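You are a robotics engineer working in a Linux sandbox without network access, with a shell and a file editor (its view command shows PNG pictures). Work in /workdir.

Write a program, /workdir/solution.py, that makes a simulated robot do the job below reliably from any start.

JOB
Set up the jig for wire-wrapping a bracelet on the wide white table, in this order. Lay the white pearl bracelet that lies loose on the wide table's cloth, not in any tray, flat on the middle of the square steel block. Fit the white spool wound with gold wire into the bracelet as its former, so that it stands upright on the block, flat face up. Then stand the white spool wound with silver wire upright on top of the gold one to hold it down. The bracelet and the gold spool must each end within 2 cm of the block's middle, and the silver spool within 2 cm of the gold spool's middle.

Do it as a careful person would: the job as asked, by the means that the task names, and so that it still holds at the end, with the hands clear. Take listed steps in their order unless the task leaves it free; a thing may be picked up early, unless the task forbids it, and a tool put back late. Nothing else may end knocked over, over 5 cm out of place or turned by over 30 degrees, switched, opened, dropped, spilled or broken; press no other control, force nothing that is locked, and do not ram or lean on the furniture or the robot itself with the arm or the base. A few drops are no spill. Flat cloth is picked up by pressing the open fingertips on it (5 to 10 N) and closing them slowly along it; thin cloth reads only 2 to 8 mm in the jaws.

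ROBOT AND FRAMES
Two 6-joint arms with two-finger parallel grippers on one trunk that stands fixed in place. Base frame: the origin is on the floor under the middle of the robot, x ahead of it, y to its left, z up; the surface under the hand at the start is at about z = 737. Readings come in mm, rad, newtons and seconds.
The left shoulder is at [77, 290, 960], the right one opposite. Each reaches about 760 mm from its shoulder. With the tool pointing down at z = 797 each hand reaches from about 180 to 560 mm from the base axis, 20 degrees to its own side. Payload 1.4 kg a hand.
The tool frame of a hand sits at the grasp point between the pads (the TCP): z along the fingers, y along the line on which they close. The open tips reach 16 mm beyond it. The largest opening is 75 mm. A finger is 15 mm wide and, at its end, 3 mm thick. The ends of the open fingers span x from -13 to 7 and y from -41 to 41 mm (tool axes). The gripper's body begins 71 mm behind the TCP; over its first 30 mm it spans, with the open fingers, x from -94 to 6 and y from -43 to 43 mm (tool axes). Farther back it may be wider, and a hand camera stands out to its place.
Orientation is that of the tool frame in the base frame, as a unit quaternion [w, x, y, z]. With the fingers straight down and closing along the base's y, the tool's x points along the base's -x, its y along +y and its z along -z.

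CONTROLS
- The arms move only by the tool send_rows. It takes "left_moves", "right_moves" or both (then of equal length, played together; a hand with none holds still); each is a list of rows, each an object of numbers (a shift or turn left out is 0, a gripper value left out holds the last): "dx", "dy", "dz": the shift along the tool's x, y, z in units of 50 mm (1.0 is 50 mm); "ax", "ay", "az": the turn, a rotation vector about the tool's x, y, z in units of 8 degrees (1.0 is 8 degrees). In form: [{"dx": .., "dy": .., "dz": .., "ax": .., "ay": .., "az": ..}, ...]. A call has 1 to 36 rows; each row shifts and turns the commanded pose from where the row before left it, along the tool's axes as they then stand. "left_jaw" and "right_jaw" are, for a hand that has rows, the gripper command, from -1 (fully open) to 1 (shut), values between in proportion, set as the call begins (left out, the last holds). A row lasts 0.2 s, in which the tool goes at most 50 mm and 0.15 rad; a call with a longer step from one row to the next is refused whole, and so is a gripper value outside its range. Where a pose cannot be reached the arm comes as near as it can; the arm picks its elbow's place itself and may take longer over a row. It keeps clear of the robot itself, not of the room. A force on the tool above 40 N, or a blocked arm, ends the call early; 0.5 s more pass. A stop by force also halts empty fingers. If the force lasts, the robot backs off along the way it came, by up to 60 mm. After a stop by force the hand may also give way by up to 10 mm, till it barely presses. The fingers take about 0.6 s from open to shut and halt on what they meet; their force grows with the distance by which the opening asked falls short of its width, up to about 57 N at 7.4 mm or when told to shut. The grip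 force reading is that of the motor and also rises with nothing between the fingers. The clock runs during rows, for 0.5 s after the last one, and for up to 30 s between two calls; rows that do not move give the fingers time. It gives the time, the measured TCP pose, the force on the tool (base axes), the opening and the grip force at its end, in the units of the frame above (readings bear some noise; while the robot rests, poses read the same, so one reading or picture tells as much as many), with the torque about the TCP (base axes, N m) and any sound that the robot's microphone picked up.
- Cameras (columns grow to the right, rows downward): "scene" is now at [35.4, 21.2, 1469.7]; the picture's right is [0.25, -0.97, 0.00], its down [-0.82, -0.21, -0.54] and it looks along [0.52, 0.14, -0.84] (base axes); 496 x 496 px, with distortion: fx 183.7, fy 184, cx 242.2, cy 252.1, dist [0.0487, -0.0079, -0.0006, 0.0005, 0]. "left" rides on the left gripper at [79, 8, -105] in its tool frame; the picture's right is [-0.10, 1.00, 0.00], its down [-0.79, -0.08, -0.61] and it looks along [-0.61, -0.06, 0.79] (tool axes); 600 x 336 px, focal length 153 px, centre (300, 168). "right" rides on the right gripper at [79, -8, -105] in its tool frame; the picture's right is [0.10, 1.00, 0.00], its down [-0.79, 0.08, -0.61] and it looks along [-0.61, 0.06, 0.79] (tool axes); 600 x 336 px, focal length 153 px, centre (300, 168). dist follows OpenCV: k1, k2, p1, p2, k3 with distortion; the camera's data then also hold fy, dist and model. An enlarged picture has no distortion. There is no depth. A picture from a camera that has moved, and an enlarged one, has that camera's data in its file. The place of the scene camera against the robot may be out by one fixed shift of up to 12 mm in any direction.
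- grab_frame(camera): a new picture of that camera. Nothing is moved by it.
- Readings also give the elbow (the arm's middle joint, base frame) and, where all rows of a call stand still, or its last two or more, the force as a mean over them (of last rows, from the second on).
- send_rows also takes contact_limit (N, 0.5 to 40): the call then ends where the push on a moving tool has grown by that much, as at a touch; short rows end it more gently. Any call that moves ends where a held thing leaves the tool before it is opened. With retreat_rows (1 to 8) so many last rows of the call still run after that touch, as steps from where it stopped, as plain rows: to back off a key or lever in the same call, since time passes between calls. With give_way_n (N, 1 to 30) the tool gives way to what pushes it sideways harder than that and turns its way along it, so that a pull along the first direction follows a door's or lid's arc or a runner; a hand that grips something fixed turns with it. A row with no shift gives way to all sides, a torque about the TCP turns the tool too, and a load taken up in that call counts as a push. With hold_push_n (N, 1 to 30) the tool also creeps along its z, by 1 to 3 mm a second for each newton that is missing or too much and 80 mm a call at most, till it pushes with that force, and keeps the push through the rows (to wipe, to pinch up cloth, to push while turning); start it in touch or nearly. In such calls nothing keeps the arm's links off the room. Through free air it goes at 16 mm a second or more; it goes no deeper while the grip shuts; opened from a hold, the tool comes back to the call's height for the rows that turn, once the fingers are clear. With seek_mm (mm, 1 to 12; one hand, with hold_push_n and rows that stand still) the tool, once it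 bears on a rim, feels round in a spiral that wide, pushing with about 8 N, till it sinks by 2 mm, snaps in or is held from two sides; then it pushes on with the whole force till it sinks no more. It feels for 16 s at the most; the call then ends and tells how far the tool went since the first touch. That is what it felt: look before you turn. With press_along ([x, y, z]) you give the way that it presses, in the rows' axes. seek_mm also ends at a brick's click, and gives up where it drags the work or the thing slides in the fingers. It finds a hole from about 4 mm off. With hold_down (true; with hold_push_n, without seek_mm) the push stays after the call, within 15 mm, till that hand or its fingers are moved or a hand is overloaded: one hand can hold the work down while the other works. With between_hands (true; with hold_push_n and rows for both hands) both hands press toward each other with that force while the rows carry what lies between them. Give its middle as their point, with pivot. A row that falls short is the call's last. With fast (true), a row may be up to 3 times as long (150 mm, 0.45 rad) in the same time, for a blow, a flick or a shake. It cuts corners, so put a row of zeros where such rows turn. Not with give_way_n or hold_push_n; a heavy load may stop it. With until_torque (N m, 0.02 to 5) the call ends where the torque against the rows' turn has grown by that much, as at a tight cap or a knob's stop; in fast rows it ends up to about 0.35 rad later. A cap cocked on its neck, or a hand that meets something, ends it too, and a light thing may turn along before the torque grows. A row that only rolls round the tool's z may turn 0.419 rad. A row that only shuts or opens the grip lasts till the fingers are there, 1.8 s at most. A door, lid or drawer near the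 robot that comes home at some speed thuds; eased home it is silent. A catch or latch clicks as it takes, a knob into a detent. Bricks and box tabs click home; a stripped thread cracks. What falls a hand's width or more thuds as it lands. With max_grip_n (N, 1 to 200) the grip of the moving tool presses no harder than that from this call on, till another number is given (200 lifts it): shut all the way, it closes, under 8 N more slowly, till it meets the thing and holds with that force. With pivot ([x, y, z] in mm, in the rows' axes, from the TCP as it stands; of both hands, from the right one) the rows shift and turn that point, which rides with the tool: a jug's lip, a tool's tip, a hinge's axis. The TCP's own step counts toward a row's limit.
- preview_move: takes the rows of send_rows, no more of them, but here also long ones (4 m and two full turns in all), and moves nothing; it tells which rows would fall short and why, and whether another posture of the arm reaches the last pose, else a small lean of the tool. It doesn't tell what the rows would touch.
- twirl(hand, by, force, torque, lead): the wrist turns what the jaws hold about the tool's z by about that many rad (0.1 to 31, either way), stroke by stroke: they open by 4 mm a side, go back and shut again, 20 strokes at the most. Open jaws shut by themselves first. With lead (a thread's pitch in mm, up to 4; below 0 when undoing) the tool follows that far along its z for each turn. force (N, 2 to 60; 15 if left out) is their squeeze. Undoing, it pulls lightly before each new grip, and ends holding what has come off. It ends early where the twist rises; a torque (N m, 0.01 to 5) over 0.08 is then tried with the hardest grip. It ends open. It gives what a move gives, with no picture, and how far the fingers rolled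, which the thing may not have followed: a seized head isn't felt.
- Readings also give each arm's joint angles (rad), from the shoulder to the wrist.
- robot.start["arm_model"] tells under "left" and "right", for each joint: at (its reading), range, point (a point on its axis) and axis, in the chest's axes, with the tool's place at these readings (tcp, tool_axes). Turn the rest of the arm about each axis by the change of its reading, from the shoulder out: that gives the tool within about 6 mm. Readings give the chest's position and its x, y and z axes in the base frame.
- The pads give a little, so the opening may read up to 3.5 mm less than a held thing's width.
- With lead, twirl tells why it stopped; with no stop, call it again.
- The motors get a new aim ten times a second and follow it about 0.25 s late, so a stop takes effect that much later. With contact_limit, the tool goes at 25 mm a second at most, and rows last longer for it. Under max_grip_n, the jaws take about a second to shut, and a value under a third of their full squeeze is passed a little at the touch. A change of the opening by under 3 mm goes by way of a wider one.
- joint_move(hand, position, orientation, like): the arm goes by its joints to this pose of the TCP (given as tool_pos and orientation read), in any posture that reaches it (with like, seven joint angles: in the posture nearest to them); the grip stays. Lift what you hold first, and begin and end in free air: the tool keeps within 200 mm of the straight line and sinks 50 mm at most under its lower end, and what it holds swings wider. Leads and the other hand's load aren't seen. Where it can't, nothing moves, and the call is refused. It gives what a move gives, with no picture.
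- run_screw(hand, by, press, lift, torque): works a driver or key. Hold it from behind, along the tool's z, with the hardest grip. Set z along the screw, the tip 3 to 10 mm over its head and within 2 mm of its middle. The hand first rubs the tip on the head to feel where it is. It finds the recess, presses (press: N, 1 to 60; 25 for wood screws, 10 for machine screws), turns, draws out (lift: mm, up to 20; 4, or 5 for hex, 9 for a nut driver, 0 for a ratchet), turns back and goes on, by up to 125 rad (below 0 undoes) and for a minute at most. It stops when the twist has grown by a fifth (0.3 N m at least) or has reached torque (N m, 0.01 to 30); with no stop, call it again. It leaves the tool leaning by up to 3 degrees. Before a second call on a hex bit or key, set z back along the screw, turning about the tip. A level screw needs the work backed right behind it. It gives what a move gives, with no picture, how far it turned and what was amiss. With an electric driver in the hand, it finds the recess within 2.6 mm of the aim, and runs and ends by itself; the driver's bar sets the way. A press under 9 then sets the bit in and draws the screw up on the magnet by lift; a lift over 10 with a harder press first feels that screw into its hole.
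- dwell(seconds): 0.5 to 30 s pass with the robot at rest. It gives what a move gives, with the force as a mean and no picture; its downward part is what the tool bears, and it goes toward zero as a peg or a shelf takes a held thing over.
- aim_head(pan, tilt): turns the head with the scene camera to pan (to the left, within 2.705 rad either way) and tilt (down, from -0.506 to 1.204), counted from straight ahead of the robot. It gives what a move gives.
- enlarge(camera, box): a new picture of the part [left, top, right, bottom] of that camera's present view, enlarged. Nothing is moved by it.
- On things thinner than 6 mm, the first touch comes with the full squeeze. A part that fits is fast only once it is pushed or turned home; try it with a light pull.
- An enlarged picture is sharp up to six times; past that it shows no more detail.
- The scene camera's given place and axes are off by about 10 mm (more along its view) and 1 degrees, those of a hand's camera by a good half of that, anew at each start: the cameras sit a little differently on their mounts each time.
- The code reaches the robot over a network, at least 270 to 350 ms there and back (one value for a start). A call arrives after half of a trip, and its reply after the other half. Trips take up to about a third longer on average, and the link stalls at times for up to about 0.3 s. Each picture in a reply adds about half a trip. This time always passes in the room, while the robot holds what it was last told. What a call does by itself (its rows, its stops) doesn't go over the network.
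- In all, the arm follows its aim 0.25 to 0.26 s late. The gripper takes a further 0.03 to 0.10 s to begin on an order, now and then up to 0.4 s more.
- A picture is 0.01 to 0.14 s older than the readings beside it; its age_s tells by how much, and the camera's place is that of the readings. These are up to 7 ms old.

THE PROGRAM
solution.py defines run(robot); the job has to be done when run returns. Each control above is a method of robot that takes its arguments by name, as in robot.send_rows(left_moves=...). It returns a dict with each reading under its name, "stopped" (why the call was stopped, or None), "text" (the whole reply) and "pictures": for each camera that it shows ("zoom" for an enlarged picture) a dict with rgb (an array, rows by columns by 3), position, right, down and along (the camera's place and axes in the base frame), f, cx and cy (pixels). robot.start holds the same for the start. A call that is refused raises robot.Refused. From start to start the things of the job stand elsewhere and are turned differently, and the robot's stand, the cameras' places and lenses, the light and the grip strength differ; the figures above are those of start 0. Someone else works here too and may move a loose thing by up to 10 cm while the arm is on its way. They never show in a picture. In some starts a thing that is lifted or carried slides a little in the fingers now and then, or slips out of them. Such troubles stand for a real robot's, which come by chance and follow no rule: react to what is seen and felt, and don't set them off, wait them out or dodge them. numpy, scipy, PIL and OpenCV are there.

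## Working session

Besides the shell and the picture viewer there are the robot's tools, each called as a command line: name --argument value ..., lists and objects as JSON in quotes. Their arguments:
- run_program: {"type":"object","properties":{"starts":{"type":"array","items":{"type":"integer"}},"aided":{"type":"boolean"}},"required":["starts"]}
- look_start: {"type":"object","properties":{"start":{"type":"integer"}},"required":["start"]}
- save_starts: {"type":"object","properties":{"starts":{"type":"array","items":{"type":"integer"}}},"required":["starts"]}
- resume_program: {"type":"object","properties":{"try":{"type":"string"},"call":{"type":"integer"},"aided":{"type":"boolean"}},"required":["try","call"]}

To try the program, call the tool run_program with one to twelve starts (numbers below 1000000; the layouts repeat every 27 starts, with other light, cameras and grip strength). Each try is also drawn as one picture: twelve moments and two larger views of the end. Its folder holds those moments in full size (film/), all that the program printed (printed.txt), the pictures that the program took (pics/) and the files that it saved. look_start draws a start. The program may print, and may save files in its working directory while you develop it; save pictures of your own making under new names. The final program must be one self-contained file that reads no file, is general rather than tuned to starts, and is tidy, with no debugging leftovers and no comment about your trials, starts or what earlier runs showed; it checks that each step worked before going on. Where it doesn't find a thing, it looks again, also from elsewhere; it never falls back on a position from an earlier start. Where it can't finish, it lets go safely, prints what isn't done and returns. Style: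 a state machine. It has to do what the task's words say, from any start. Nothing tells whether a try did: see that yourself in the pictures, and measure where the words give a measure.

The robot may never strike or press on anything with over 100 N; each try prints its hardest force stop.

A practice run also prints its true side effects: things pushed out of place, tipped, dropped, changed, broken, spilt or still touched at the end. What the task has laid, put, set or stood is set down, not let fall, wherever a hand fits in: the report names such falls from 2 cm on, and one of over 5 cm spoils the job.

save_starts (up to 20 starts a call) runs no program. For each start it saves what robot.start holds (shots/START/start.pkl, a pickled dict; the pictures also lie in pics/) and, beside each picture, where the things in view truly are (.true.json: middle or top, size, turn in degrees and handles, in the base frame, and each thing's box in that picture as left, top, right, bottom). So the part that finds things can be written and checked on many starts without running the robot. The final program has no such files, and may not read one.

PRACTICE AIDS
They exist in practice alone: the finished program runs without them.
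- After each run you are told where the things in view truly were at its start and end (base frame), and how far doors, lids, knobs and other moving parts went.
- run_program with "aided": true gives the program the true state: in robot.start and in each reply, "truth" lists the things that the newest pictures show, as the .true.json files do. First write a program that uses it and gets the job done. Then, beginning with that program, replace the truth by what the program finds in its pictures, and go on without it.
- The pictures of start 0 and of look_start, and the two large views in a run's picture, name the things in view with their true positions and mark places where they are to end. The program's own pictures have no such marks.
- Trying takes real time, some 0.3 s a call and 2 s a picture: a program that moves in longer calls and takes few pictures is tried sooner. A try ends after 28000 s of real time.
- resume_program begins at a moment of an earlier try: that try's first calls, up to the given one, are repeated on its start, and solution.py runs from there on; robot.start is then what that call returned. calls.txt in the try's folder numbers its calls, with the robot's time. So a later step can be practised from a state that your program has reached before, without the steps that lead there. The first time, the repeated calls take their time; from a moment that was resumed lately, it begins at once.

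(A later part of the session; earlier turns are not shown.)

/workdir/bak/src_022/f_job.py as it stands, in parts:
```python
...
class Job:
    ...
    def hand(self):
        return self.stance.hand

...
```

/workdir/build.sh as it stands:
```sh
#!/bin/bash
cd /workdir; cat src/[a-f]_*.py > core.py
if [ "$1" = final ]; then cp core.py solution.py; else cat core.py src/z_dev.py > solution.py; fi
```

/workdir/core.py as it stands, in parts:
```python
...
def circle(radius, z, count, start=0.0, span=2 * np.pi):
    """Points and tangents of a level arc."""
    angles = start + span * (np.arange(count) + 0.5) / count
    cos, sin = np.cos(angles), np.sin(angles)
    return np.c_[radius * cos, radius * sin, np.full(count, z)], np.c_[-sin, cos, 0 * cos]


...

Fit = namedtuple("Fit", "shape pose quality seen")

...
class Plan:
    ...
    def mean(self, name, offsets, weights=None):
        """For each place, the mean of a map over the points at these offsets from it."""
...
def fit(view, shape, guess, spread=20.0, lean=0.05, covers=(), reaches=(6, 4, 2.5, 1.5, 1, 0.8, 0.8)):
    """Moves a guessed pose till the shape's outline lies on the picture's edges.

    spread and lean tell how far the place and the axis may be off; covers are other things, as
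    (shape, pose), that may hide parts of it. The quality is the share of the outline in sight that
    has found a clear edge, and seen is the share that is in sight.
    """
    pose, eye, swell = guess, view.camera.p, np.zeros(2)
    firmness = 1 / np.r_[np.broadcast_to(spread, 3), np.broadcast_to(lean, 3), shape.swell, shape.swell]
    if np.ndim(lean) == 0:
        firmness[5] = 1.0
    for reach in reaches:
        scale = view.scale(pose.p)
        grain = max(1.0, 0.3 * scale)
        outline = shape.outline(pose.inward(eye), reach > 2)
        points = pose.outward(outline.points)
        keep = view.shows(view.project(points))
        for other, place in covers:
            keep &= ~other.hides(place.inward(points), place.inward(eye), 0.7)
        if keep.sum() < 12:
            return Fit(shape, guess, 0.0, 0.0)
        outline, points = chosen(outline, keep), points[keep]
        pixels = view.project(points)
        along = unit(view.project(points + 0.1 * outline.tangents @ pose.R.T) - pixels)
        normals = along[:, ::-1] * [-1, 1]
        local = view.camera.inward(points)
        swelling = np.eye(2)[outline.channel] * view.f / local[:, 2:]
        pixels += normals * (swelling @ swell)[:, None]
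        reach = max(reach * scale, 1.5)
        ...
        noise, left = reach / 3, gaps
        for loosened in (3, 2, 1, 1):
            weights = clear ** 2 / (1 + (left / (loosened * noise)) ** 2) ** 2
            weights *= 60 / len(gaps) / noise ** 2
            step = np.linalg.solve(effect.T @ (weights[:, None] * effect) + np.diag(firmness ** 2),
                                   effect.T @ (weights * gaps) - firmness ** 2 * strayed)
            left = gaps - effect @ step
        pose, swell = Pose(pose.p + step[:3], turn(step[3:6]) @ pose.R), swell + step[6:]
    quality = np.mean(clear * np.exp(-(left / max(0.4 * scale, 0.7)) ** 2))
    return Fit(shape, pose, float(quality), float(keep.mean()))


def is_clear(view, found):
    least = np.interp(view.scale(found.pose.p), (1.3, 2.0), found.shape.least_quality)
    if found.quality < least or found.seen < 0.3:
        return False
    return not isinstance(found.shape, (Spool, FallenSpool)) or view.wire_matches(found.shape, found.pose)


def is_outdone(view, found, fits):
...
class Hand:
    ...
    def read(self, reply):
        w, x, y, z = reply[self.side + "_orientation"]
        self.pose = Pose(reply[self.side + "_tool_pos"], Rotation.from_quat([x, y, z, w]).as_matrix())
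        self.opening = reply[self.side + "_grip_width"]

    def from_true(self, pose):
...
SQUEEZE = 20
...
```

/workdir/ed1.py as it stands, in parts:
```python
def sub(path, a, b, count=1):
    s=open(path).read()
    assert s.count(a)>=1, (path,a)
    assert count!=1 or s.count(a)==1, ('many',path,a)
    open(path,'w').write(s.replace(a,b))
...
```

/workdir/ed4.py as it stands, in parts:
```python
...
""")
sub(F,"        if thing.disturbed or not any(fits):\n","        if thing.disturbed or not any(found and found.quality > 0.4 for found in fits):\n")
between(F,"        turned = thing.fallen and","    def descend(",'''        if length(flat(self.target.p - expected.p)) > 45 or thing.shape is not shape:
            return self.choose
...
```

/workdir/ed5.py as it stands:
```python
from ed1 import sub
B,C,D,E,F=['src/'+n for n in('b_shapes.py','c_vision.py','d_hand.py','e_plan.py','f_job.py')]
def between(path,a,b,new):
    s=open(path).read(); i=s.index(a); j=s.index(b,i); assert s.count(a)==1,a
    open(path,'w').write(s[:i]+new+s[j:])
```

```bash
cd /workdir && sed -n 1,300p src/f_job.py
```

```text
# ---------------------------------------------------------------- the job

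HAND_DEPTHS = (0.88, 0.94, 1.0, 1.06, 1.12)   # a thing's possible distance, as a share of the guess
NEAR_DEPTHS = (0.95, 1.0, 1.05)
ASLANT = leaning(0.42, 8) + leaning(0.85, 12)   # axes of a thing that leans on the block's edge
CARRY_CLEARANCE = 14.0
# The gold spool's low edge comes in this far beyond the bracelet's near side and meets it at most
# this high. It is then turned by these steps, while its lean is eased to this, and the arm's aim
# draws it inward by no more than this.
HOOK_RUN, HOOK_HEIGHT, EASING_DIP, MOST_PULL = 5.0, 6.3, 0.08, 8.0
TWISTS = TWIST_RANGE / 5 * np.array([0] + [-1] * 6 + [1] * 12 + [-1] * 6)
# That draws the bracelet toward the robot, so it is laid a little beyond the block's middle, and
# slid back with the spool if it ends farther from there than this.
HOOK_ALLOWANCE, MOST_STRAY = np.array([5.0, 0.0, 0.0]), 10.0
MOST_ROUNDS, MOST_SETBACKS, MOST_HOOK_TRIES = 40, 16, 6


class Job:
    """The state machine. Each state is a method that returns the next state.

    survey, choose, approach, descend, grasp, lift, carry, align, lower, release and inspect follow
    each other once for each thing. For the gold spool, hook, ease_in and centre take the place of
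    lower. A state that fails leads to recover.
    """

    def __init__(self, robot):
        self.robot = robot
        self.failures = (Setback, robot.Refused)
        self.hands = [Hand(robot, "left"), Hand(robot, "right")]
        self.layout = Layout()
        self.rounds = self.setbacks = self.hook_tries = 0
        self.thing = None        # the thing being moved
        self.hand = None         # the hand at work
        self.stance = None       # how it takes the thing
        self.spot = None         # a place where it is set down, if it does not go to its seat
        self.target = None       # pose of what the hand is steering to, in its readings' frame
        self.in_hand = None      # pose of the held thing in the tool frame

    def run(self):
        state = self.prepare
        while state:
            try:
                state = state()
            except self.failures as setback:
                print(f"{state.__name__}: {setback}")
                self.setbacks += 1
                state = self.recover if self.setbacks < MOST_SETBACKS + 3 else self.let_go

    def prepare(self):
        for hand in self.hands:
            hand.calibrate()
        return self.survey

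    # ---- finding the things on the table

    def survey(self):
        layout = self.layout
        if not layout.pending() or self.setbacks >= MOST_SETBACKS:
            return self.finish
        for hand in self.hands:
            hand.go_home()
        self.robot.aim_head(pan=0.0, tilt=1.0)
        picture = self.robot.grab_frame(camera="scene")["pictures"]["scene"]
        views = []
        for tile in TILES:
            box = box_round(picture, camera_pose(picture), tile, 230.0)
            views.append(View(self.robot.enlarge(camera="scene", box=box)["pictures"]["zoom"]))
        for thing in layout.to_survey():
            found = self.find_in_scene(thing, views)
            if found and thing.misses < 2:
                thing.show(found.shape)
                layout.note_from_scene(thing, found.pose)
            elif not thing.seen or layout.in_the_way() in (None, thing):
                self.scan(thing)
        return self.choose

    def find_in_scene(self, thing, views):
        def seek(view, shape, around, extent, axes=(UP,), lean=0.01):
            return find(view, shape, around, extent, axes, spread=(15, 15, 1), lean=lean)
        proper, *others = thing.shapes
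        fits = [seek(view, proper, tile, TILE_EXTENT) for view, tile in zip(views, TILES)]
        if thing.disturbed:
            last = flat(thing.seen.p) + UP * TABLE_Z
            view = views[np.argmin(np.linalg.norm(TILES - last, axis=1))]
            fits.append(seek(view, proper, last, 80.0, ASLANT, 0.2))
        if thing.disturbed or not any(found and found.quality > 0.4 for found in fits):
            fits += [seek(view, shape, tile + quarter, TILE_EXTENT / 2)
                     for shape in others for view, tile in zip(views, TILES) for quarter in QUARTERS]
        return best_of(fits)

    def scan(self, thing):
        """Looks for a thing with the hands' cameras, from above each part of the table."""
        thing.misses = 0
        proper, *others = thing.shapes
        for tile in TILES:
            hand = min(self.hands, key=lambda hand: length(hand.shoulder - tile))
            hand.move(hand.drawn_in(Pose(tile + [-50, 0, 180], tool_axes(0.0, 0.25))), step=40.0)
            view = hand.look(tile, 200.0)
            hand.go_home()
            found = best_of([find(view, proper, tile, TILE_EXTENT, [hand.up], HAND_DEPTHS)]
                            + [find(view, shape, tile + quarter, TILE_EXTENT / 2, [hand.up], NEAR_DEPTHS)
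                               for shape in others for quarter in QUARTERS])
            if found:
                thing.show(found.shape)
                self.layout.note(thing, hand.to_true(found.pose))
                return
        raise Setback(f"the {thing.name} is not to be found")

    # ---- choosing what to move, where to and how

    def goal(self):
        if self.spot is not None:
            return Pose(self.spot)
        return Pose(flat(self.layout.pose(self.thing.seat).p) + UP * (TABLE_Z + self.thing.seat_level))

    def dip(self):
        return self.thing.dip if self.spot is None else 0.0

    def easiest(self, hands, source, goal, dip, swings=SWINGS):
        planner = Planner(self.layout, self.thing)
        goal = source if self.thing.fallen else goal
        return min((planner.best(hand, source, goal, dip, swings) for hand in hands), key=lambda way: way[0])

    def choose(self):
        """Takes the next step's thing to its seat, by way of a free spot if no hand reaches both."""
        layout = self.layout
        self.rounds += 1
        if self.rounds > MOST_ROUNDS or self.setbacks >= MOST_SETBACKS:
            return self.finish
        self.thing, self.spot = layout.in_the_way() or layout.pending()[0], None
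        aside = self.thing.fallen or self.thing is not layout.pending()[0]
        source, spot = layout.pose(self.thing), Pose(layout.free_spot(self.thing))
        cost, self.stance = self.easiest(self.hands, source, self.goal(), self.dip())
        if aside or cost > 0.5:
            first, stance = self.easiest(self.hands, source, spot, 0.0)
            if aside or max(first, self.easiest(self.hands, spot, self.goal(), self.dip())[0]) < cost - 0.1:
                self.spot, self.stance = spot.p, stance
        self.hand = self.stance.hand
        return self.approach

    # ---- measuring things with a hand's camera

    def search(self, thing):
        """Finds a thing from where the hand is, and takes note of it."""
        hand, layout = self.hand, self.layout
        place = hand.from_true(layout.pose(thing))
        covers = [(other.shape, hand.from_true(layout.pose(other))) for other in layout.upon(thing)]
        proper, *others = thing.shapes
        for extent in (45.0, 140.0):
            view = hand.look(place.p + UP * thing.shape.face / 2, extent + thing.shape.radius / 2)
            if self.in_hand:
                view.blank_thing(self.thing.shape, self.held())
            if thing.disturbed:
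                fits = fits_near(view, proper, place.p, extent, [hand.up, place.axis] + ASLANT,
                                 (0.76, 0.82) + HAND_DEPTHS + (1.18,), lean=0.2)
                for shape in others:
                    fits += fits_near(view, shape, flat(place.p) + UP * hand.table, extent, [hand.up], HAND_DEPTHS)
            else:
                fits = fits_near(view, proper, place.p, extent, [hand.up], HAND_DEPTHS, covers=covers)
            found = clearest(view, fits)
            if found:
                thing.show(found.shape)
                thing.misses = 0
                self.learn_from(thing, found.pose)
                layout.note_first_sight(thing, hand.to_true(found.pose))
                return found.pose
        thing.lost = True
        thing.misses += 1
        raise Setback(f"the {hand.side} hand does not see the {thing.name}")

    def learn_from(self, thing, pose):
        """A thing that lies as it should tells the table's height and the upright."""
        hand = self.hand
        if thing.disturbed:
            thing.level = max(0.0, pose.p[2] - hand.table)
        else:
            hand.table, hand.up = pose.p[2] - thing.level, unit(hand.up + 2 * pose.axis)

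    def track(self, view, thing, covers=()):
        """Renews the pose of the target, which should be about where it was."""
        pose = self.target
        found = (refit(view, thing.shape, pose, 6.0, 0.03, covers)
                 or find(view, thing.shape, pose.p, 25.0, [pose.axis], NEAR_DEPTHS, covers=covers))
        if not found:
            raise Setback(f"the {thing.name} is no longer where it was seen")
        self.target = found.pose
        if thing.disturbed or abs(found.pose.p[2] - thing.level - self.hand.table) < 6:
            self.learn_from(thing, found.pose)

    def see_target(self):
        middle = self.target.p + self.target.axis * self.thing.shape.height / 2
        self.track(self.hand.look(middle, 48.0), self.thing)

    def held(self):
        return self.hand.pose @ self.in_hand

    def see_held(self, view=None, covers=()):
        shape = self.thing.shape
        view = view or self.hand.look(self.held().outward(UP * shape.height / 2), 50.0)
        pose = self.held()
        found = best_of(fit(view, shape, pose.shifted(slid * self.hand.pose.axis), 4.0, 0.08, covers)
                        for slid in (0, -4, 4, 8))
        if not is_clear(view, found):
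            found = best_of([found, find(view, shape, pose.p, 20.0, [pose.axis] + ASLANT, NEAR_DEPTHS, lean=0.2)])
        if found.quality < min(shape.least_quality):
            raise Setback(f"the {self.thing.name} is not seen in the hand")
        self.in_hand = self.hand.pose.inverse() @ found.pose

    def see_both(self):
        """Renews the poses of the held thing and its seat from one picture."""
        thing, seat = self.thing, self.thing.seat
        middle = (self.held().p + self.target.p) / 2 + UP * thing.shape.height / 3
        view = self.hand.look(middle, seat.shape.radius + length(self.held().p - self.target.p) / 2 + 3)
        self.see_held(view, [(seat.shape, self.target)] if seat is self.layout.bracelet else [])
        inside = [(spool.shape, self.target) for spool in self.layout.stack()[2:]]
        self.track(view, seat, [(thing.shape, self.held())] + inside)
        self.layout.note(seat, self.hand.to_true(self.target))

    # ---- taking a thing

    def hover(self, pose):
        """Brings the open hand to a pose over the table, with the other one out of its way."""
        hand = self.hand
        for other in self.hands:
            if other is not hand:
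                other.go_home()
        if abs(hand.wrist(pose)[2] - hand.wrist(hand.pose)[2]) > 2.4:
            hand.go_home()
        hand.rise(hand.table + 100)
        hand.move(hand.drawn_in(pose), step=40.0, **{hand.side + "_jaw": -1.0})
        hand.calibrate()

    def approach(self):
        hand, thing, layout = self.hand, self.thing, self.layout
        expected, shape = hand.from_true(layout.pose(thing)), thing.shape
        self.hover(self.stance.pose(expected).shifted(UP * 90))
        self.target = self.search(thing)
        if length(flat(self.target.p - expected.p)) > 45 or thing.shape is not shape:
            return self.choose
        swings = SWINGS[np.abs(SWINGS - self.stance.swing) < 0.5]
        self.stance = self.easiest([hand], layout.pose(thing), self.goal(), self.dip(), swings)[1]
        if angle(self.stance.pose(self.target).R[:, 1], hand.pose.R[:, 1]) > 1.0:
            return self.choose
        return self.descend

    def descend(self):
        hand, stance = self.hand, self.stance
        pose = stance.pose(self.target)
        hand.move(hand.drawn_in(pose.shifted(UP * 80)), hand.drawn_in(pose.shifted(UP * 35), FULL_SPAN - 5),
                  **{hand.side + "_jaw": 1 - 2 * stance.grip.opening / FULL_OPENING})
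        self.see_target()
        hand.move(hand.drawn_in(hand.command.turned(turn_vector(stance.pose(self.target).R @ hand.pose.R.T),
                                                    hand.pose.p), FULL_SPAN - 2))
        for height in stance.grip.stages:
            hand.steer(stance.pad, stance.pose(self.target).outward(stance.pad) + height * hand.up, 1.5)
            self.see_target()
        return self.grasp

    def grasp(self):
        hand, thing = self.hand, self.thing
        self.layout.note(thing, hand.to_true(self.target))
        self.in_hand = hand.pose.inverse() @ self.target
        hand.set_opening(0.0, SQUEEZE)
        if not self.is_holding():
            raise Setback(f"the fingers missed the {thing.name}")
        self.see_held()
        self.hook_tries = 0
        return self.lift

    def is_holding(self):
        least, most = self.stance.grip.held
        return least < self.hand.opening < most

    # ---- carrying it

    def holding_pose(self, place, dip, swing=None):
        """The tool's pose that holds the thing ready to go down, its underside centred on a place."""
        hand, held = self.hand, self.held()
        pose = hand.pose.turned(tipping(held.axis, hand.up), held.p)
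        excess = tilt_of(pose) - np.clip(tilt_of(pose), LEAST_TILT, MOST_TILT)
        pose = pose.turned(excess * pose.R[:, 1], held.p)
        heading = hand.heading(place) + (self.stance.swing if swing is None else swing)
        pose = pose.turned(hand.up * (heading - heading_of(pose)), held.p)
        return pose.turned(tipping(hand.up, hand.dipped(place, dip)), held.p).shifted(place - held.p)

    def droop(self):
        """How far the held thing's lowest edge is below the middle of its underside."""
        return self.thing.shape.radius * np.sin(angle(self.held().axis, self.hand.up))

    def hoist(self, height):
        """Raises the held thing till its lowest edge is about that far over the table."""
        hand = self.hand
        for _ in range(3):
            lacking = hand.table + height - self.held().p[2] + self.droop()
            if lacking > 4:
                hand.move(hand.drawn_in(hand.command.shifted(UP * lacking), FULL_SPAN - 3), step=10.0)

    def ferry(self, goal):
        """Takes the held thing to over a place, no higher than what it has to pass."""
        hand, start = self.hand, self.held().p
```

```bash
cd /workdir && sed -n 300,600p src/f_job.py; cat t_fp.py; cat t_wheel.py; cat tl.py; cat src/z_dev.py
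```

```text
        hand, start = self.hand, self.held().p
        path = start + np.linspace(0, 1, 30)[:, None] * flat(goal - start)
        relief = self.layout.relief(self.thing, self.thing.shape.radius + 25)(path)
        heights = CARRY_CLEARANCE + np.maximum.accumulate(np.maximum(relief, Spool.height))
        for height in np.unique(heights):
            self.hoist(height)
            end = flat(path[heights == height][-1]) + UP * (hand.table + height + max(4.0, self.droop()))
            hand.move(hand.drawn_in(self.holding_pose(end, self.dip()), FULL_SPAN - 5), step=20.0)

    def lift(self):
        self.hoist(max(self.thing.level, Spool.height) + CARRY_CLEARANCE)
        self.see_held()
        return self.stand_up if self.thing.fallen else self.carry if self.spot is None else self.put_aside

    def stand_up(self):
        """Turns a fallen spool as near to upright as the hand can; it settles once it is let go."""
        hand, thing = self.hand, self.thing
        self.in_hand, thing.shape = self.in_hand @ FallenSpool.frame, thing.shapes[0]
        planner, spot = Planner(self.layout, thing), hand.from_true(Pose(self.spot)).p
        present = heading_of(hand.pose) - hand.heading(hand.pose.p)

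        def cost(swing):
            return planner.strain(hand, self.holding_pose(spot, 0.0, swing)) + abs(swing) + 2 * abs(swing - present)
        self.stance.swing = min(SWINGS, key=cost)
        hand.move(hand.drawn_in(self.holding_pose(self.held().p, 0.0), FULL_SPAN - 5), step=20.0)
        return self.put_aside

    def carry(self):
        hand, seat = self.hand, self.thing.seat
        for _ in range(3):
            self.ferry(self.goal().p)
            self.see_held()
            self.target = self.search(seat)
            if hand.overreach(self.holding_pose(self.seat_point() + UP * 10, 0.0)) > FULL_SPAN - EASY_SPAN - 2:
                raise Setback(f"the {seat.name} is out of reach with this grip")
            if length(flat(self.target.p - self.held().p)) < 25:
                break
        return self.align

    # ---- putting it down

    def seat_point(self):
        """Where the middle of the held thing's underside is to go."""
        thing, target = self.thing, self.target
        if self.spot is not None:
            return target.p
        if thing is self.layout.bracelet:
            target = target.shifted(HOOK_ALLOWANCE)
        return target.p + target.axis * (thing.seat_level - thing.seat.level)

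    def offset(self):
        """From the seat to the held thing's underside: sideways as a vector, and the height."""
        offset = self.held().p - self.seat_point()
        height = offset @ self.target.axis
        return offset - height * self.target.axis, height

    def align(self):
        """Brings the held thing to just over its seat, at the lean with which it goes down."""
        hand, thing = self.hand, self.thing
        self.see_both()
        run = HOOK_RUN if thing.dip else 0.0
        beyond = -run * hand.inward(self.target.p)
        lean = tipping(self.held().axis, hand.dipped(self.target.p, thing.dip))
        aside, above = self.offset()
        pose = hand.command.turned(lean, self.held().p).shifted(beyond - aside + UP * min(0, 22 - above))
        hand.move(hand.drawn_in(pose, FULL_SPAN - 2), step=10.0)
        for extra in (7.0, 0.0, 0.0) if thing.dip else (7.0, 1.0):
            self.see_both()
            height = HOOK_HEIGHT + self.droop() + run * hand.slope(self.in_hand.p) + extra
            hand.steer(self.in_hand.p, self.seat_point() + beyond + height * hand.up, 1.0 if run else 2.0)
        return self.hook if thing.dip else self.lower

    def touch_down(self):
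        """Sinks till the held thing bears on what is under it."""
        hand = self.hand
        for _ in range(14):
            hand.nudge(self.in_hand.p, down=2.5)
            gap = self.offset()[1] - self.droop()
            if hand.load() > (BEARING if gap < 1.0 else PRESSING):
                break

    def lower(self):
        self.see_both()
        self.touch_down()
        return self.release

    def hook(self):
        """The spool's low edge catches inside the bracelet and draws it along, which centres the two."""
        hand = self.hand
        self.see_both()
        start, inward = self.target.p, hand.inward(self.target.p)
        for pull in (3.0 * inward - self.offset()[0], 2.0 * inward, 2.0 * inward, 2.0 * inward):
            hand.nudge(self.in_hand.p, pull)
            self.see_both()
            if self.offset()[0] @ inward > 2.0:
                return self.unhook
            if (self.target.p - start) @ inward > 1.0:
                break
        return self.ease_in

    def ease_in(self):
        """The fit is snug: the spool bears lightly and is turned to and fro till it slips in."""
        hand = self.hand
        inward, draw = hand.inward(self.target.p), 0.0
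        for count, twist in enumerate(TWISTS):
            held, before = self.held(), self.target.p
            righting = tipping(held.axis, hand.dipped(held.p, EASING_DIP))
            pose = hand.command.turned(twist * held.axis + 0.3 * righting, held.p)
            if twist and hand.overreach(pose) < FULL_SPAN - EASY_SPAN - 1:
                hand.move(pose)
            for _ in range(6):
                down = 2.0 if hand.load() < BEARING - 1.5 + 0.2 * count else 0.0
                pull = draw + 0.2 * down if (hand.command.p - hand.pose.p) @ inward < MOST_PULL else 0.0
                if down or pull:
                    hand.nudge(self.in_hand.p, pull * inward, down)
                draw = 0.0
            self.see_both()
            aside, above = self.offset()
            if above + self.droop() < Bracelet.height - 1.8:
                return self.centre
            if aside @ inward > 2.5:
                break
            draw = 0.8 if (self.target.p - before) @ inward < 0.5 else 0.0
        return self.unhook

    def centre(self):
        """Sets the spool down in the bracelet, and slides the two to the block's middle if need be."""
        hand, layout = self.hand, self.layout
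        for slides_left in (2, 1, 0):
            self.touch_down()
            self.see_both()
            aside, above = self.offset()
            if above + max(self.droop(), 3.0) > Bracelet.height - 1.0 or length(aside) > 5.0:
                return self.unhook
            wanted = flat(hand.from_true(layout.pose(layout.block)).p - self.target.p)
            if length(wanted) < MOST_STRAY or not slides_left:
                return self.release
            before = self.held().p
            hand.move(hand.drawn_in(hand.command.shifted(wanted), FULL_SPAN - 2), step=3.0)
            self.target = self.target.shifted(flat(self.held().p - before))

    def unhook(self):
        self.hook_tries += 1
        if self.hook_tries >= MOST_HOOK_TRIES:
            raise Setback("the gold spool does not go into the bracelet")
        self.hand.relax()
        self.hoist(self.thing.seat_level + 18)
        return self.align

    def put_aside(self):
        hand = self.hand
        self.ferry(self.spot)
        self.target = hand.from_true(Pose(self.spot))
        hand.steer(self.in_hand.p, self.target.p + (12 + self.droop()) * hand.up, 3.0)
        self.touch_down()
        return self.release

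    def release(self):
        hand, thing = self.hand, self.thing
        hand.relax()
        self.layout.note(thing, hand.to_true(self.held().with_axis(hand.up)))
        hand.set_opening(self.stance.grip.opening)
        self.in_hand = None
        thing.placed = self.spot is None
        self.layout.doubtful |= thing.placed
        thing.level = thing.seat_level if thing.placed else self.spot[2] - TABLE_Z
        thing.disturbed = thing.fallen or not thing.placed and thing.level > 3
        hand.rise(hand.pose.p[2] + 55)
        return self.inspect if thing.placed else self.revisit

    # ---- checking the stack

    def measure_stack(self):
        """The poses of the block, the bracelet and the top spool (None if not seen), and what is amiss."""
        hand, layout = self.hand, self.layout
        stack = layout.stack()
        guesses = {thing: hand.from_true(layout.pose(thing)) for thing in stack}
        view = hand.look(guesses[layout.bracelet].p + UP * 8, 80.0)
        poses = {}
        for thing in stack[2:][-1:] + [layout.bracelet, layout.block]:
            shape, guess = thing.shape, guesses[thing]
            covers = [(other.shape, guesses[other]) for other in stack[1:] if other is not thing]
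            found = best_of([refit(view, shape, guess, 6.0, 0.15, covers),
                             find(view, shape, guess.p, 25.0, [hand.up], NEAR_DEPTHS, 10.0, 0.15, covers)])
            poses[thing] = found and found.pose
            guesses[thing] = poses[thing] or guess
        return poses, layout.fault(poses, view.camera.p)

    def inspect(self):
        """Measures the stack, again from farther back if it seems amiss, and undoes what is amiss."""
        hand, layout = self.hand, self.layout
        poses, fault = self.measure_stack()
        if fault:
            hand.move(hand.drawn_in(hand.command.shifted(25 * hand.inward(hand.pose.p) + 20 * UP)))
            poses, fault = self.measure_stack()
        layout.doubtful = False
        for thing, pose in poses.items():
            if pose:
                layout.note(thing, hand.to_true(pose))
        if not fault:
            return self.survey
        print(f"inspect: the {fault.name} is not as it should be")
        self.setbacks += 1
        layout.undo(fault)
        for thing, pose in poses.items():
            thing.lost = not pose and not thing.placed
        return self.survey

    def revisit(self):
        """Brings the empty hand over the stack, which may have been disturbed."""
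        layout = self.layout
        if not layout.bracelet.placed or not (layout.doubtful or layout.bracelet.lost):
            return self.survey
        top = layout.pose(layout.stack()[-1])
        self.hand = hand = min(self.hands, key=lambda hand: length(hand.shoulder - top.p))
        self.hover(Pose(hand.from_true(top).p + UP * 80, tool_axes(hand.heading(top.p), 0.45)))
        with suppress(Setback):
            self.search(layout.block)
        return self.inspect

    # ---- when a step has failed

    def recover(self):
        """Puts back what is still held, or looks where it has got to."""
        if not self.hand:
            return self.survey
        hand, thing, layout = self.hand, self.thing, self.layout
        hand.relax()
        if not self.in_hand:
            return self.revisit
        layout.doubtful = True
        if self.is_holding():
            self.spot = layout.pose(thing).p
            return self.put_aside
        layout.note(thing, hand.to_true(self.held().with_axis(hand.up)))
        thing.level = layout.ground(thing)
        self.in_hand, thing.disturbed = None, True
        hand.set_opening(self.stance.grip.opening)
        hand.rise(hand.table + 100)
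        with suppress(Setback):
            self.search(thing)
        return self.revisit

    def let_go(self):
        """The last resort: sets down what is held just where it is."""
        if self.in_hand:
            with suppress(*self.failures):
                for _ in range(40):
                    if self.hand.load() < PRESSING:
                        self.hand.nudge(self.in_hand.p, down=4.0)
            with suppress(*self.failures):
                self.hand.set_opening(self.stance.grip.opening)
        return self.finish

    def finish(self):
        for hand in self.hands:
            with suppress(*self.failures):
                hand.go_home()
        names = [thing.name for thing in self.layout.pending()]
        print("Not done: placing the " + ", the ".join(names) + "." if names else "The jig is set up.")


def run(robot):
    Job(robot).run()


from tl import *
# all scene surveys: best fallen fits for silver and gold, with their places
ims=[]
for run in sorted(glob.glob('runs/02[234]_*')):
    L=load(run); st=start_of(run)
    ns=[e['n'] for e in L if e['call']=='enlarge' and e['args']['camera']=='scene']
    groups=[ns[i:i+4] for i in range(0,len(ns),4)]
    sel=groups[:1]+groups[2:3]+groups[3:4]*('start16' in run or '023' in run)
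    for g in sel:
        views=[rebuild(L,st,n)[0] for n in g]; out=[]
        for golden in (False,True):
            W=FallenSpool(Spool(golden))
            fs=[(f,k) for k,(v,tile) in enumerate(zip(views,TILES)) for q in QUARTERS for f in fits_near(v,W,tile+q,TILE_EXTENT/2,[UP],spread=(15,15,1),lean=0.01) if f.seen>.3 and v.wire_matches(W,f.pose)]
            fs.sort(key=lambda f:-f[0].quality)
            out.append(' '.join(f"{f.quality:.2f}@{f.pose.p[0]:.0f},{f.pose.p[1]:.0f}" for f,k in fs[:2]))
            if fs and fs[0][0].quality>0.29:
                f,k=fs[0]; ims.append(label(draw(pic_of(L[g[k]-1]),views[k],[(W,f.pose)],crop=(f.pose.p+UP*28,60),size=210),f'{run[5:8]}_{run.split("start")[1]} {g[0]} {f.quality:.2f}'))
        print(run[5:],g[0],' | '.join(out),flush=True)
montage(ims,6,'v/m.png',1.0)
from tl import *
run='runs/022_start16'; L=load(run); st=start_of(run)
W=FallenSpool(Spool(False)); ims=[]
for n in (171,172,173,174,167,215,630,217):
    if L[n-1]['call']!='enlarge': continue
    v,T=rebuild(L,st,n); t=time.time()
    if T is None:
        tile=min(TILES,key=lambda t:length(v.project(t)-v.middle*0-np.array(v.light.shape[::-1])/2))
        fs=[f for q in np.array([[1,1,0],[1,-1,0],[-1,1,0],[-1,-1,0]])*np.r_[TILE_EXTENT,0]/2 for f in fits_near(v,W,tile+q,np.array(TILE_EXTENT)/2,[UP],spread=(15,15,1),lean=0.01)]
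    else:
        fs=fits_near(v,W,np.array([410,40,748.]),45.,[UP],HAND_DEPTHS,lean=0.1)
    fs.sort(key=lambda f:-f.quality); b=clearest(v,fs)
    print(n,round(time.time()-t,1),[(round(f.quality,2),f.pose.p.round().tolist(),round(np.degrees(np.arctan2(f.pose.R[1,0],f.pose.R[0,0])))) for f in fs[:4]],b and round(b.quality,2))
    ims.append(label(draw(pic_of(L[n-1]),v,[(W,fs[0].pose)],crop=(fs[0].pose.p+UP*28,70),size=330),str(n)))
montage(ims,4,'v/m.png',1.0)
from show import *
import glob,re,os
def start_of(run): return pickle.load(open(run+'/start.pkl','rb'))
def rebuild(L,st,n,fingers=True):
    i=n-1; e=L[i]; side=e['args']['camera']
    v=View(pic_of(e)); told=v.camera
    if side=='scene': return v,None
    mount=tool(st,side).inverse()@camera_pose(st['pictures'][side]); T=told@mount.inverse()
    if 'cam' in e: v.camera=Pose(*e['cam'])
    op=[x['r'][side+'_grip_width'] for x in L[:i] if side+'_grip_width' in x['r']][-1]
    if fingers:
        for f in Fingers(op).both: v.blank(T.outward(f),1.5)
    return v,T
def bestfit(e,name,golden=None):
    fs=[f for f in e['fits'] if f[0]==name and (golden is None or f[1]==golden)]
    if not fs: return None
    f=max(fs,key=lambda f:f[4]); return Fit(None,Pose(f[2],f[3]),f[4],f[5])


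# ================= development recorder
import pickle as _pickle, traceback as _tb
np.set_printoptions(precision=1, suppress=True, linewidth=200)
_LOG, _TXT = [], []
def _say(*a): _TXT.append(' '.join(str(x) for x in a))
class _Rec:
    def __init__(s, r): s._r = r; s.start = r.start; s.Refused = r.Refused; s.n = 0
    def __getattr__(s, name):
        f = getattr(s._r, name)
        def call(**k):
            r = f(**k); s.n += 1; _LOG.append(dict(n=s.n, call=name, args=k, r=r, fits=[]))
            return r
        return call
_move = Hand.move
def _m(self, *p, **k):
    b = self.pose.p
    try: _move(self, *p, **k)
    finally:
        r = _LOG[-1]['r']
        _say(f"   {_LOG[-1]['n']} mv {self.side[0]} t{r['t']} p", self.pose.p, 'd', self.pose.p - b, 'lag', self.pose.p - self.command.p, 'F', r[self.side + '_force'], 'w', self.opening, r[self.side + '_gripper_force'], f'span {self.span(self.command):.0f}', r['stopped'] or '', [l for l in r['text'].split('\n') if 'sound' in l or 'hear' in l] or '')
Hand.move = _m
_fit = fit
def fit(view, shape, guess, *a, **k):
    f = _fit(view, shape, guess, *a, **k)
    e = [e for e in _LOG if e['call'] == 'enlarge'][-1]
    e['cam'] = (view.camera.p, view.camera.R)
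    e['fits'].append((type(shape).__name__, getattr(shape, 'golden', None) is True, f.pose.p, f.pose.R, f.quality, f.seen, guess.p, guess.R))
    return f
def _wrap(name, after=None):
    g = getattr(Job, name)
    def w(self, *a, **k):
        if not after: _say('==', name, self.thing.name if self.thing else '')
        r = g(self, *a, **k)
        if after: after(self, r, *a)
        return r
    w.__name__ = name; setattr(Job, name, w)
def _lean(a, b): return np.degrees(tipping(a, b))[:2]
def _q():
    e = [e for e in _LOG if e['call'] == 'enlarge'][-1]
    return f"{e['n']} " + ' '.join(f'{f[0][:2]}{f[4]:.2f}/{f[5]:.1f}' for f in e['fits'][-5:])
for _n in 'prepare stand_up survey approach descend grasp lift carry align hook ease_in centre unhook lower put_aside release recover revisit inspect finish let_go'.split():
    if hasattr(Job, _n): _wrap(_n)
_wrap('choose', lambda s, r: s.thing and _say('choose', s.thing.name, s.hand.side, 'tilt', round(np.degrees(s.stance.tilt)), 'swing', round(np.degrees(s.stance.swing)), s.stance.side, 'spot', s.spot, [s.layout.pose(t).p[:2] for t in s.layout.things], s.layout.scene_error()))
_wrap('search', lambda s, r, t, *a: _say('  search', t.name, r.p, 'lean', _lean(UP, r.axis), _q(), 'mount', s.hand.mount.p - s.hand.told_mount.p))
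_wrap('track', lambda s, r, v, t, *a: _say('  track', t.name, s.target.p, 'lean', _lean(UP, s.target.axis), _q()))
_wrap('see_held', lambda s, r, *a: _say('  held', s.in_hand.p, 'lean', _lean(s.hand.up, s.held().axis), _q()))
_wrap('see_both', lambda s, r, *a: _rel(s, 'G' if s.thing.dip else 'OFF'))
def _stack(s, r):
    poses = r[0]
    t = ' '.join(f"{th.name[:5]} " + (f"{(poses[th.seat].inverse() @ p).p - UP * (th.seat_level - th.seat.level)} {np.degrees(angle(p.axis, poses[th.seat].axis)):.1f}" if p and th.seat and poses[th.seat] else ('ok' if p else 'NONE')) for th, p in poses.items())
    e = [e for e in _LOG if e['call'] == 'enlarge'][-1]; b = {}
    for f in e['fits']: b[f[0][:2]] = max(b.get(f[0][:2], 0), f[4])
    _say('  REL', t, e['n'], ' '.join(f'{k}{v:.2f}' for k, v in b.items()))
_wrap('measure_stack', _stack)
_nfs = Layout.note_from_scene
def _n2(s, t, p):
    _nfs(s, t, p); e = [e for e in _LOG if e['call'] == 'enlarge'][-1]
    q = sorted([(f[4], length(flat(f[2] - p.p))) for f in e['fits'] if f[0] == type(t.shape).__name__ and f[1] == (getattr(t.shape, 'golden', None) is True)], reverse=True)
    _say('  scene', t.name, p.p[:2], f'FALLEN {np.degrees(np.arctan2(p.R[1,0],p.R[0,0])):.0f}' if t.fallen else '', f"q {max([a for a, d in q if d < 15] + [0]):.2f} other {max([a for a, d in q if d >= 15] + [0]):.2f}")
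Layout.note_from_scene = _n2
_cal = Hand.calibrate
def _c(s):
    q = s.mount_quality; _cal(s)
    if q <= 0.65: _say('  calib', s.side, round(s.mount_quality, 2), s.mount.p - s.told_mount.p, _q())
Hand.calibrate = _c
_print = print
def print(*a):
    _say('!!', *a); _print(*a)
def run(robot):
    _pickle.dump(robot.start, open('start.pkl', 'wb'))
    try: Job(_Rec(robot)).run()
    except Exception: print(_tb.format_exc())
    _dump()
def _dump():
    open('trace.txt', 'w').write('\n'.join(_TXT) + '\n')
    for e in _LOG:
        for p in e['r'].get('pictures', {}).values(): p['rgb'] = cv2.imencode('.png', p['rgb'])[1]
    _pickle.dump(_LOG, open('log.pkl', 'wb'))
def _truth():
    e = [e for e in _LOG if e['call'] == 'enlarge'][-1]; T = e['r'].get('truth')
    if not T: return None
    T = T['things'] if isinstance(T, dict) else T
    ring = [t for t in T if t['name'] == 'pearl bracelet']; sp = [t for t in T if t['name'] == 'wire spool']
    if not ring or not sp: return None
    r = np.array(ring[0]['centre']); s = min(sp, key=lambda t: length(np.array(t['centre']) - r))
    return r, np.array(s['centre']), s['tilt'], ring[0]['tilt'], (s['yaw'] - ring[0]['yaw']) % 30, ring[0]['yaw']
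def _rel(s, tag='INS'):
    inward = s.hand.inward(s.target.p); side = np.cross(UP, inward); aside, above = s.offset()
    lean = s.held().axis - s.target.axis; lag = s.hand.pose.p - s.hand.command.p
    txt = f"  {tag} out {-aside @ inward:.1f} lat {aside @ side:.1f} h {above:.1f} lean {np.degrees(lean @ inward):.1f} {np.degrees(lean @ side):.1f} lag {-lag @ inward:.0f} {lag @ side:.0f} {lag[2]:.0f} ring {-(s.target.p - s.hand.shoulder) @ inward:.1f}"
    t = _truth() if tag == 'G' else None
    if t:
        d = t[1] - 13 * unit(UP + flat(lean)) - t[0] + 4 * UP
        txt += f" | T {-d @ inward:.1f} {d @ side:.1f} {d[2]:.0f} tilt {t[2]} {t[3]} rel {t[4]:.0f} ry {t[5]:.0f}"
    _say(txt)
```

```bash
cd /workdir && ./build.sh && time python t_fp.py; ls runs | tail -12
```

```text
022_start10 5 0.19@227,264 0.19@206,65 | 0.14@526,-185 0.13@525,-222
022_start10 199 0.22@523,42 0.20@529,68 | 0.13@526,-185 0.13@525,-222
022_start11 5 0.21@498,47 0.18@498,47 | 0.19@226,189 0.16@555,-235
022_start11 75 0.25@531,17 0.23@531,16 | 0.18@226,192 0.16@218,-184
022_start12 5 0.26@573,-137 0.24@647,14 | 0.14@248,17 0.14@238,69
022_start12 101 0.23@520,12 0.21@485,-12 | 0.16@249,17 0.15@238,69
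022_start13 5 0.22@431,-119 0.19@210,-107 | 0.14@547,-249 0.14@546,-286
022_start13 173 0.28@545,-9 0.22@582,-18 | 0.15@547,-249 0.14@546,-286
022_start14 5 0.29@559,-200 0.21@761,210 | 0.15@442,-284 0.14@413,-284
022_start14 75 0.29@488,-70 0.22@458,46 | 0.15@442,-284 0.14@413,-284
022_start15 5 0.25@764,-275 0.18@395,-134 | 0.18@340,-295 0.13@340,-275
022_start15 147 0.24@595,10 0.24@596,11 | 0.18@340,-295 0.13@340,-275
022_start16 5 0.28@548,-116 0.18@524,17 | 0.15@230,-273 0.15@221,20
022_start16 131 0.22@363,-15 0.20@377,-74 | 0.17@221,143 0.17@221,20
022_start16 173 0.34@462,41 0.21@363,-15 | 0.17@221,143 0.16@221,22
022_start9 5 0.16@512,155 0.15@410,78 | 0.20@213,10 0.15@210,9
022_start9 117 0.22@610,-66 0.17@566,-60 | 0.17@213,4 0.17@210,10
023_start3 7 0.43@566,-26 0.38@575,-26 | 0.16@349,-301 0.14@349,-266
023_start3 93 0.43@566,-26 0.38@575,-26 | 0.42@405,129 0.16@349,-301
023_start3 134 0.43@566,-26 0.38@576,-26 | 0.16@349,-301 0.14@349,-265
024_start3 7 0.43@566,-26 0.38@576,-26 | 0.17@349,-302 0.14@350,-265
024_start3 88 0.43@566,-26 0.38@575,-26 | 0.41@400,133 0.16@349,-302
021_start3
021_start5
022_start10
022_start11
022_start12
022_start13
022_start14
022_start15
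022_start16
022_start9
023_start3
024_start3
real	1m27.355s
user	1m26.429s
sys	0m0.205s
```

View /workdir/v/m.png

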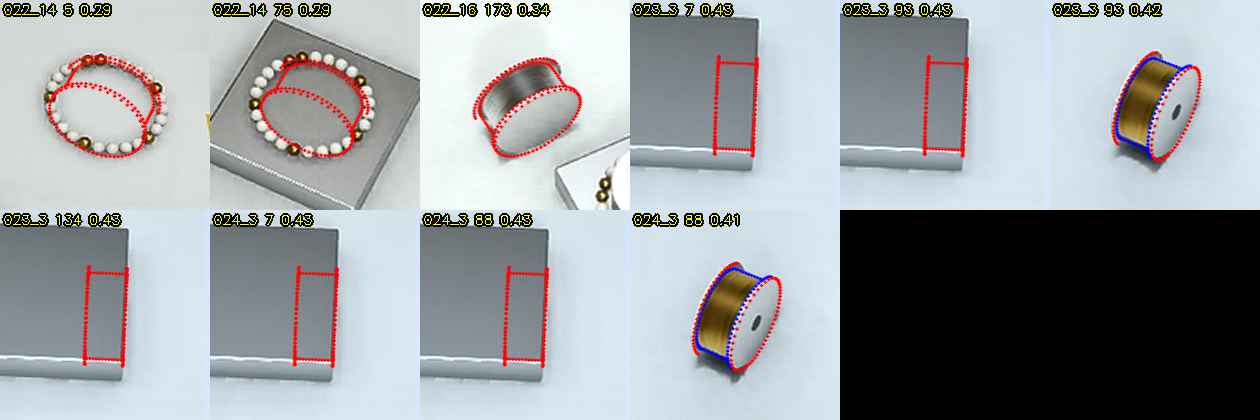

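```bash
cd /workdir && cat > e1.py <<'EOF'
from ed5 import *
sub(C,'Fit = namedtuple("Fit", "shape pose quality seen")','Fit = namedtuple("Fit", "shape pose quality seen weakest")')
sub(C,'''    has found a clear edge, and seen is the share that is in sight.
''','''    has found a clear edge, weakest is that of its worst half, and seen is the share in sight.
''')
sub(C,'return Fit(shape, guess, 0.0, 0.0)','return Fit(shape, guess, 0.0, 0.0, 0.0)')
sub(C,'''    quality = np.mean(clear * np.exp(-(left / max(0.4 * scale, 0.7)) ** 2))
    return Fit(shape, pose, float(quality), float(keep.mean()))
''','''    hits = clear * np.exp(-(left / max(0.4 * scale, 0.7)) ** 2)
    halves = circle(1.0, 0.0, 12)[0][:, :2] @ (pixels - pixels.mean(axis=0)).T >= 0
    return Fit(shape, pose, hits.mean(), keep.mean(), min(hits[half].mean() for half in halves))
''')
EOF
python e1.py; sed -i 's/Fit(None,Pose(f\[2\],f\[3\]),f\[4\],f\[5\])/Fit(None,Pose(f[2],f[3]),f[4],f[5],0)/' tl.py; ./build.sh
sed -i 's/{f.quality:.2f}@/{f.quality:.2f}\/{f.weakest:.2f}@/' t_fp.py; sed -i 's/(round(f.quality,2),f.pose/(round(f.quality,2),round(f.weakest,2),f.pose/; s/np.array(\[410,40,748.\])/np.array([455,29,748.])/' t_wheel.py; (python t_fp.py > v/fp.txt &) ; python t_wheel.py; sleep 75; cat v/fp.txt
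```

```text
173 0.7 [(np.float64(0.2), np.float64(0.09), [420.0, -62.0, 745.0], -52), (np.float64(0.19), np.float64(0.08), [431.0, -56.0, 745.0], -53), (np.float64(0.19), np.float64(0.11), [487.0, -200.0, 745.0], -92), (np.float64(0.18), np.float64(0.08), [230.0, -274.0, 745.0], -4)] None
174 0.9 [(np.float64(0.34), np.float64(0.26), [462.0, 41.0, 745.0], 31), (np.float64(0.21), np.float64(0.15), [363.0, -15.0, 745.0], 117), (np.float64(0.2), np.float64(0.14), [222.0, 22.0, 745.0], -4), (np.float64(0.2), np.float64(0.13), [222.0, 143.0, 745.0], -20)] 0.34
167 0.4 [(np.float64(0.61), np.float64(0.56), [456.0, 29.0, 744.0], 29), (np.float64(0.61), np.float64(0.55), [456.0, 29.0, 744.0], 29), (np.float64(0.61), np.float64(0.55), [456.0, 29.0, 744.0], 29), (np.float64(0.61), np.float64(0.55), [456.0, 29.0, 744.0], 29)] 0.61
215 0.3 [(np.float64(0.64), np.float64(0.6), [456.0, 29.0, 744.0], 29), (np.float64(0.64), np.float64(0.6), [456.0, 29.0, 744.0], 29), (np.float64(0.63), np.float64(0.6), [456.0, 30.0, 744.0], 29), (np.float64(0.63), np.float64(0.59), [456.0, 29.0, 744.0], 29)] 0.64
630 0.3 [(np.float64(0.22), np.float64(0.16), [430.0, -4.0, 728.0], 4), (np.float64(0.21), np.float64(0.17), [427.0, -0.0, 737.0], 2), (np.float64(0.21), np.float64(0.15), [411.0, -2.0, 745.0], -33), (np.float64(0.2), np.float64(0.13), [416.0, -4.0, 745.0], -30)] None
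217 0.3 [(np.float64(0.61), np.float64(0.58), [455.0, 29.0, 744.0], 28), (np.float64(0.61), np.float64(0.58), [455.0, 29.0, 744.0], 28), (np.float64(0.61), np.float64(0.57), [455.0, 29.0, 744.0], 28), (np.float64(0.61), np.float64(0.57), [455.0, 29.0, 744.0], 29)] 0.61
022_start10 5 0.19/0.12@227,264 0.19/0.14@206,65 | 0.14/0.08@526,-185 0.13/0.07@525,-222
022_start10 199 0.22/0.14@523,42 0.20/0.15@529,68 | 0.13/0.07@526,-185 0.13/0.07@525,-222
022_start11 5 0.21/0.06@498,47 0.18/0.05@498,47 | 0.19/0.09@226,189 0.16/0.11@555,-235
022_start11 75 0.25/0.19@531,17 0.23/0.20@531,16 | 0.18/0.08@226,192 0.16/0.07@218,-184
022_start12 5 0.26/0.22@573,-137 0.24/0.14@647,14 | 0.14/0.03@248,17 0.14/0.06@238,69
022_start12 101 0.23/0.13@520,12 0.21/0.13@485,-12 | 0.16/0.04@249,17 0.15/0.07@238,69
022_start13 5 0.22/0.18@431,-119 0.19/0.12@210,-107 | 0.14/0.09@547,-249 0.14/0.09@546,-286
022_start13 173 0.28/0.19@545,-9 0.22/0.19@582,-18 | 0.15/0.10@547,-249 0.14/0.09@546,-286
022_start14 5 0.29/0.25@559,-200 0.21/0.14@761,210 | 0.15/0.09@442,-284 0.14/0.08@413,-284
022_start14 75 0.29/0.16@488,-70 0.22/0.16@458,46 | 0.15/0.08@442,-284 0.14/0.08@413,-284
022_start15 5 0.25/0.18@764,-275 0.18/0.07@395,-134 | 0.18/0.15@340,-295 0.13/0.10@340,-275
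022_start15 147 0.24/0.14@595,10 0.24/0.18@596,11 | 0.18/0.14@340,-295 0.13/0.10@340,-275
022_start16 5 0.28/0.21@548,-116 0.18/0.10@524,17 | 0.15/0.12@230,-273 0.15/0.10@221,20
022_start16 131 0.22/0.16@363,-15 0.20/0.16@377,-74 | 0.17/0.10@221,143 0.17/0.11@221,20
022_start16 173 0.34/0.26@462,41 0.21/0.15@363,-15 | 0.17/0.10@221,143 0.16/0.10@221,22
022_start9 5 0.16/0.03@512,155 0.15/0.08@410,78 | 0.20/0.12@213,10 0.15/0.13@210,9
022_start9 117 0.22/0.15@610,-66 0.17/0.12@566,-60 | 0.17/0.08@213,4 0.17/0.14@210,10
023_start3 7 0.43/0.07@566,-26 0.38/0.02@575,-26 | 0.16/0.12@349,-301 0.14/0.10@349,-266
023_start3 93 0.43/0.07@566,-26 0.38/0.03@575,-26 | 0.42/0.27@405,129 0.16/0.12@349,-301
```

```bash
cd /workdir && cat > e1.py <<'EOF'
from ed5 import *
sub(C,'''    if found.quality < least or found.seen < 0.3:
        return False
''','''    if found.quality < least or found.seen < 0.3:
        return False
    if isinstance(found.shape, FallenSpool) and found.weakest < found.quality / 2:
        return False   # seen end-on it is a rectangle, half of which fits any corner
''')
sub(F,'''        if thing.disturbed or not any(found and found.quality > 0.4 for found in fits):
''','''        if thing.disturbed or not any(fits):
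''')
sub(D,'''        self.opening = reply[self.side + "_grip_width"]
''','''        self.opening, self.squeeze = reply[self.side + "_grip_width"], reply[self.side + "_gripper_force"]
''')
sub(F,'''        return least < self.hand.opening < most
''','''        return least < self.hand.opening < most and self.hand.squeeze > SQUEEZE / 4
''')
EOF
python e1.py; ./build.sh; grep -h -A6 "== grasp" runs/022_start1[0-6]/trace.txt | grep " mv " | sed -E 's/.* w ([0-9.]+) ([0-9.]+) .*/\1 \2/' | sort -k2 -n | head -40 | tr '\n' ';'; echo; grep -h "left the tool" runs/02*/trace.txt | head -20
```

```text
74.8 0.1;74.8 0.1;55.2 15.2;53.8 15.6;54.7 15.6;55.2 15.6;54.3 15.8;54.3 15.8;54.7 15.8;54.9 15.8;55.0 15.8;53.8 15.9;55.0 15.9;8.4 15.9;53.8 16.0;54.2 16.0;54.3 16.0;54.7 16.0;55.0 16.0;55.2 16.0;54.3 16.1;54.3 16.1;54.3 16.1;54.3 16.1;53.8 16.2;54.2 16.2;54.3 16.2;54.7 16.2;54.9 16.2;54.2 16.3;54.4 16.3;54.7 16.3;8.4 16.3;54.5 16.4;54.7 16.4;55.0 16.4;54.2 16.5;55.0 16.5;8.3 16.5;54.2 16.6;
   101 mv l t131.5 p [504.1  49.9 818.7] d [-0.7  0.  -2.7] lag [0. 0. 0.] F [-3.3, 2.0, -0.8] w 27.5 0.0 span 410 stopped in row 1 (left hand): the held thing left the tool; the commanded pose is now the measured one 
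!! carry: the left arm stopped: stopped in row 1 (left hand): the held thing left the tool; the commanded pose is now the measured one
   88 mv l t112.0 p [567.2  17.  835.2] d [-58.4   8.1  10.3] lag [0. 0. 0.] F [3.2, -2.1, -0.4] w 34.9 0.0 span 408 stopped in row 5 (left hand): the held thing left the tool; the commanded pose is now the measured one 
!! carry: the left arm stopped: stopped in row 5 (left hand): the held thing left the tool; the commanded pose is now the measured one
   160 mv l t205.2 p [392.2 -43.8 839.4] d [-34.8 -81.9   7.7] lag [0. 0. 0.] F [2.0, -1.8, -0.6] w 30.0 0.1 span 475 stopped in row 6 (left hand): the held thing left the tool; the commanded pose is now the measured one 
!! carry: the left arm stopped: stopped in row 6 (left hand): the held thing left the tool; the commanded pose is now the measured one
   37 mv r t61.4 p [405.1   3.6 802.9] d [-1.6 -1.1 32. ] lag [0. 0. 0.] F [-2.4, -2.3, 1.1] w 33.8 0.2 span 313 stopped in row 6 (right hand): the held thing left the tool; the commanded pose is now the measured one 
!! lift: the right arm stopped: stopped in row 6 (right hand): the held thing left the tool; the commanded pose is now the measured one
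   38 mv r t62.4 p [405.2   3.5 802.9] d [ 0.1 -0.1  0. ] lag [0. 0. 0.] F [-0.8, -0.7, 0.6] w 18.9 0.1 span 313 stopped in row 1 (right hand): the held thing left the tool; the commanded pose is now the measured one 
!! recover: the right arm stopped: stopped in row 1 (right hand): the held thing left the tool; the commanded pose is now the measured one
   157 mv l t250.9 p [405.8  -3.1 806.3] d [ 1.4 -1.2  1.9] lag [0. 0. 0.] F [2.6, -1.9, 0.3] w 30.3 0.1 span 313 stopped in row 1 (left hand): the held thing left the tool; the commanded pose is now the measured one 
!! lift: the left arm stopped: stopped in row 1 (left hand): the held thing left the tool; the commanded pose is now the measured one
   36 mv r t59.4 p [403.1   3.6 803.9] d [-3.6 -1.9 31.2] lag [0. 0. 0.] F [-2.1, -3.1, -0.1] w 4.4 0.1 span 314 stopped in row 6 (right hand): the held thing left the tool; the commanded pose is now the measured one 
!! lift: the right arm stopped: stopped in row 6 (right hand): the held thing left the tool; the commanded pose is now the measured one
```

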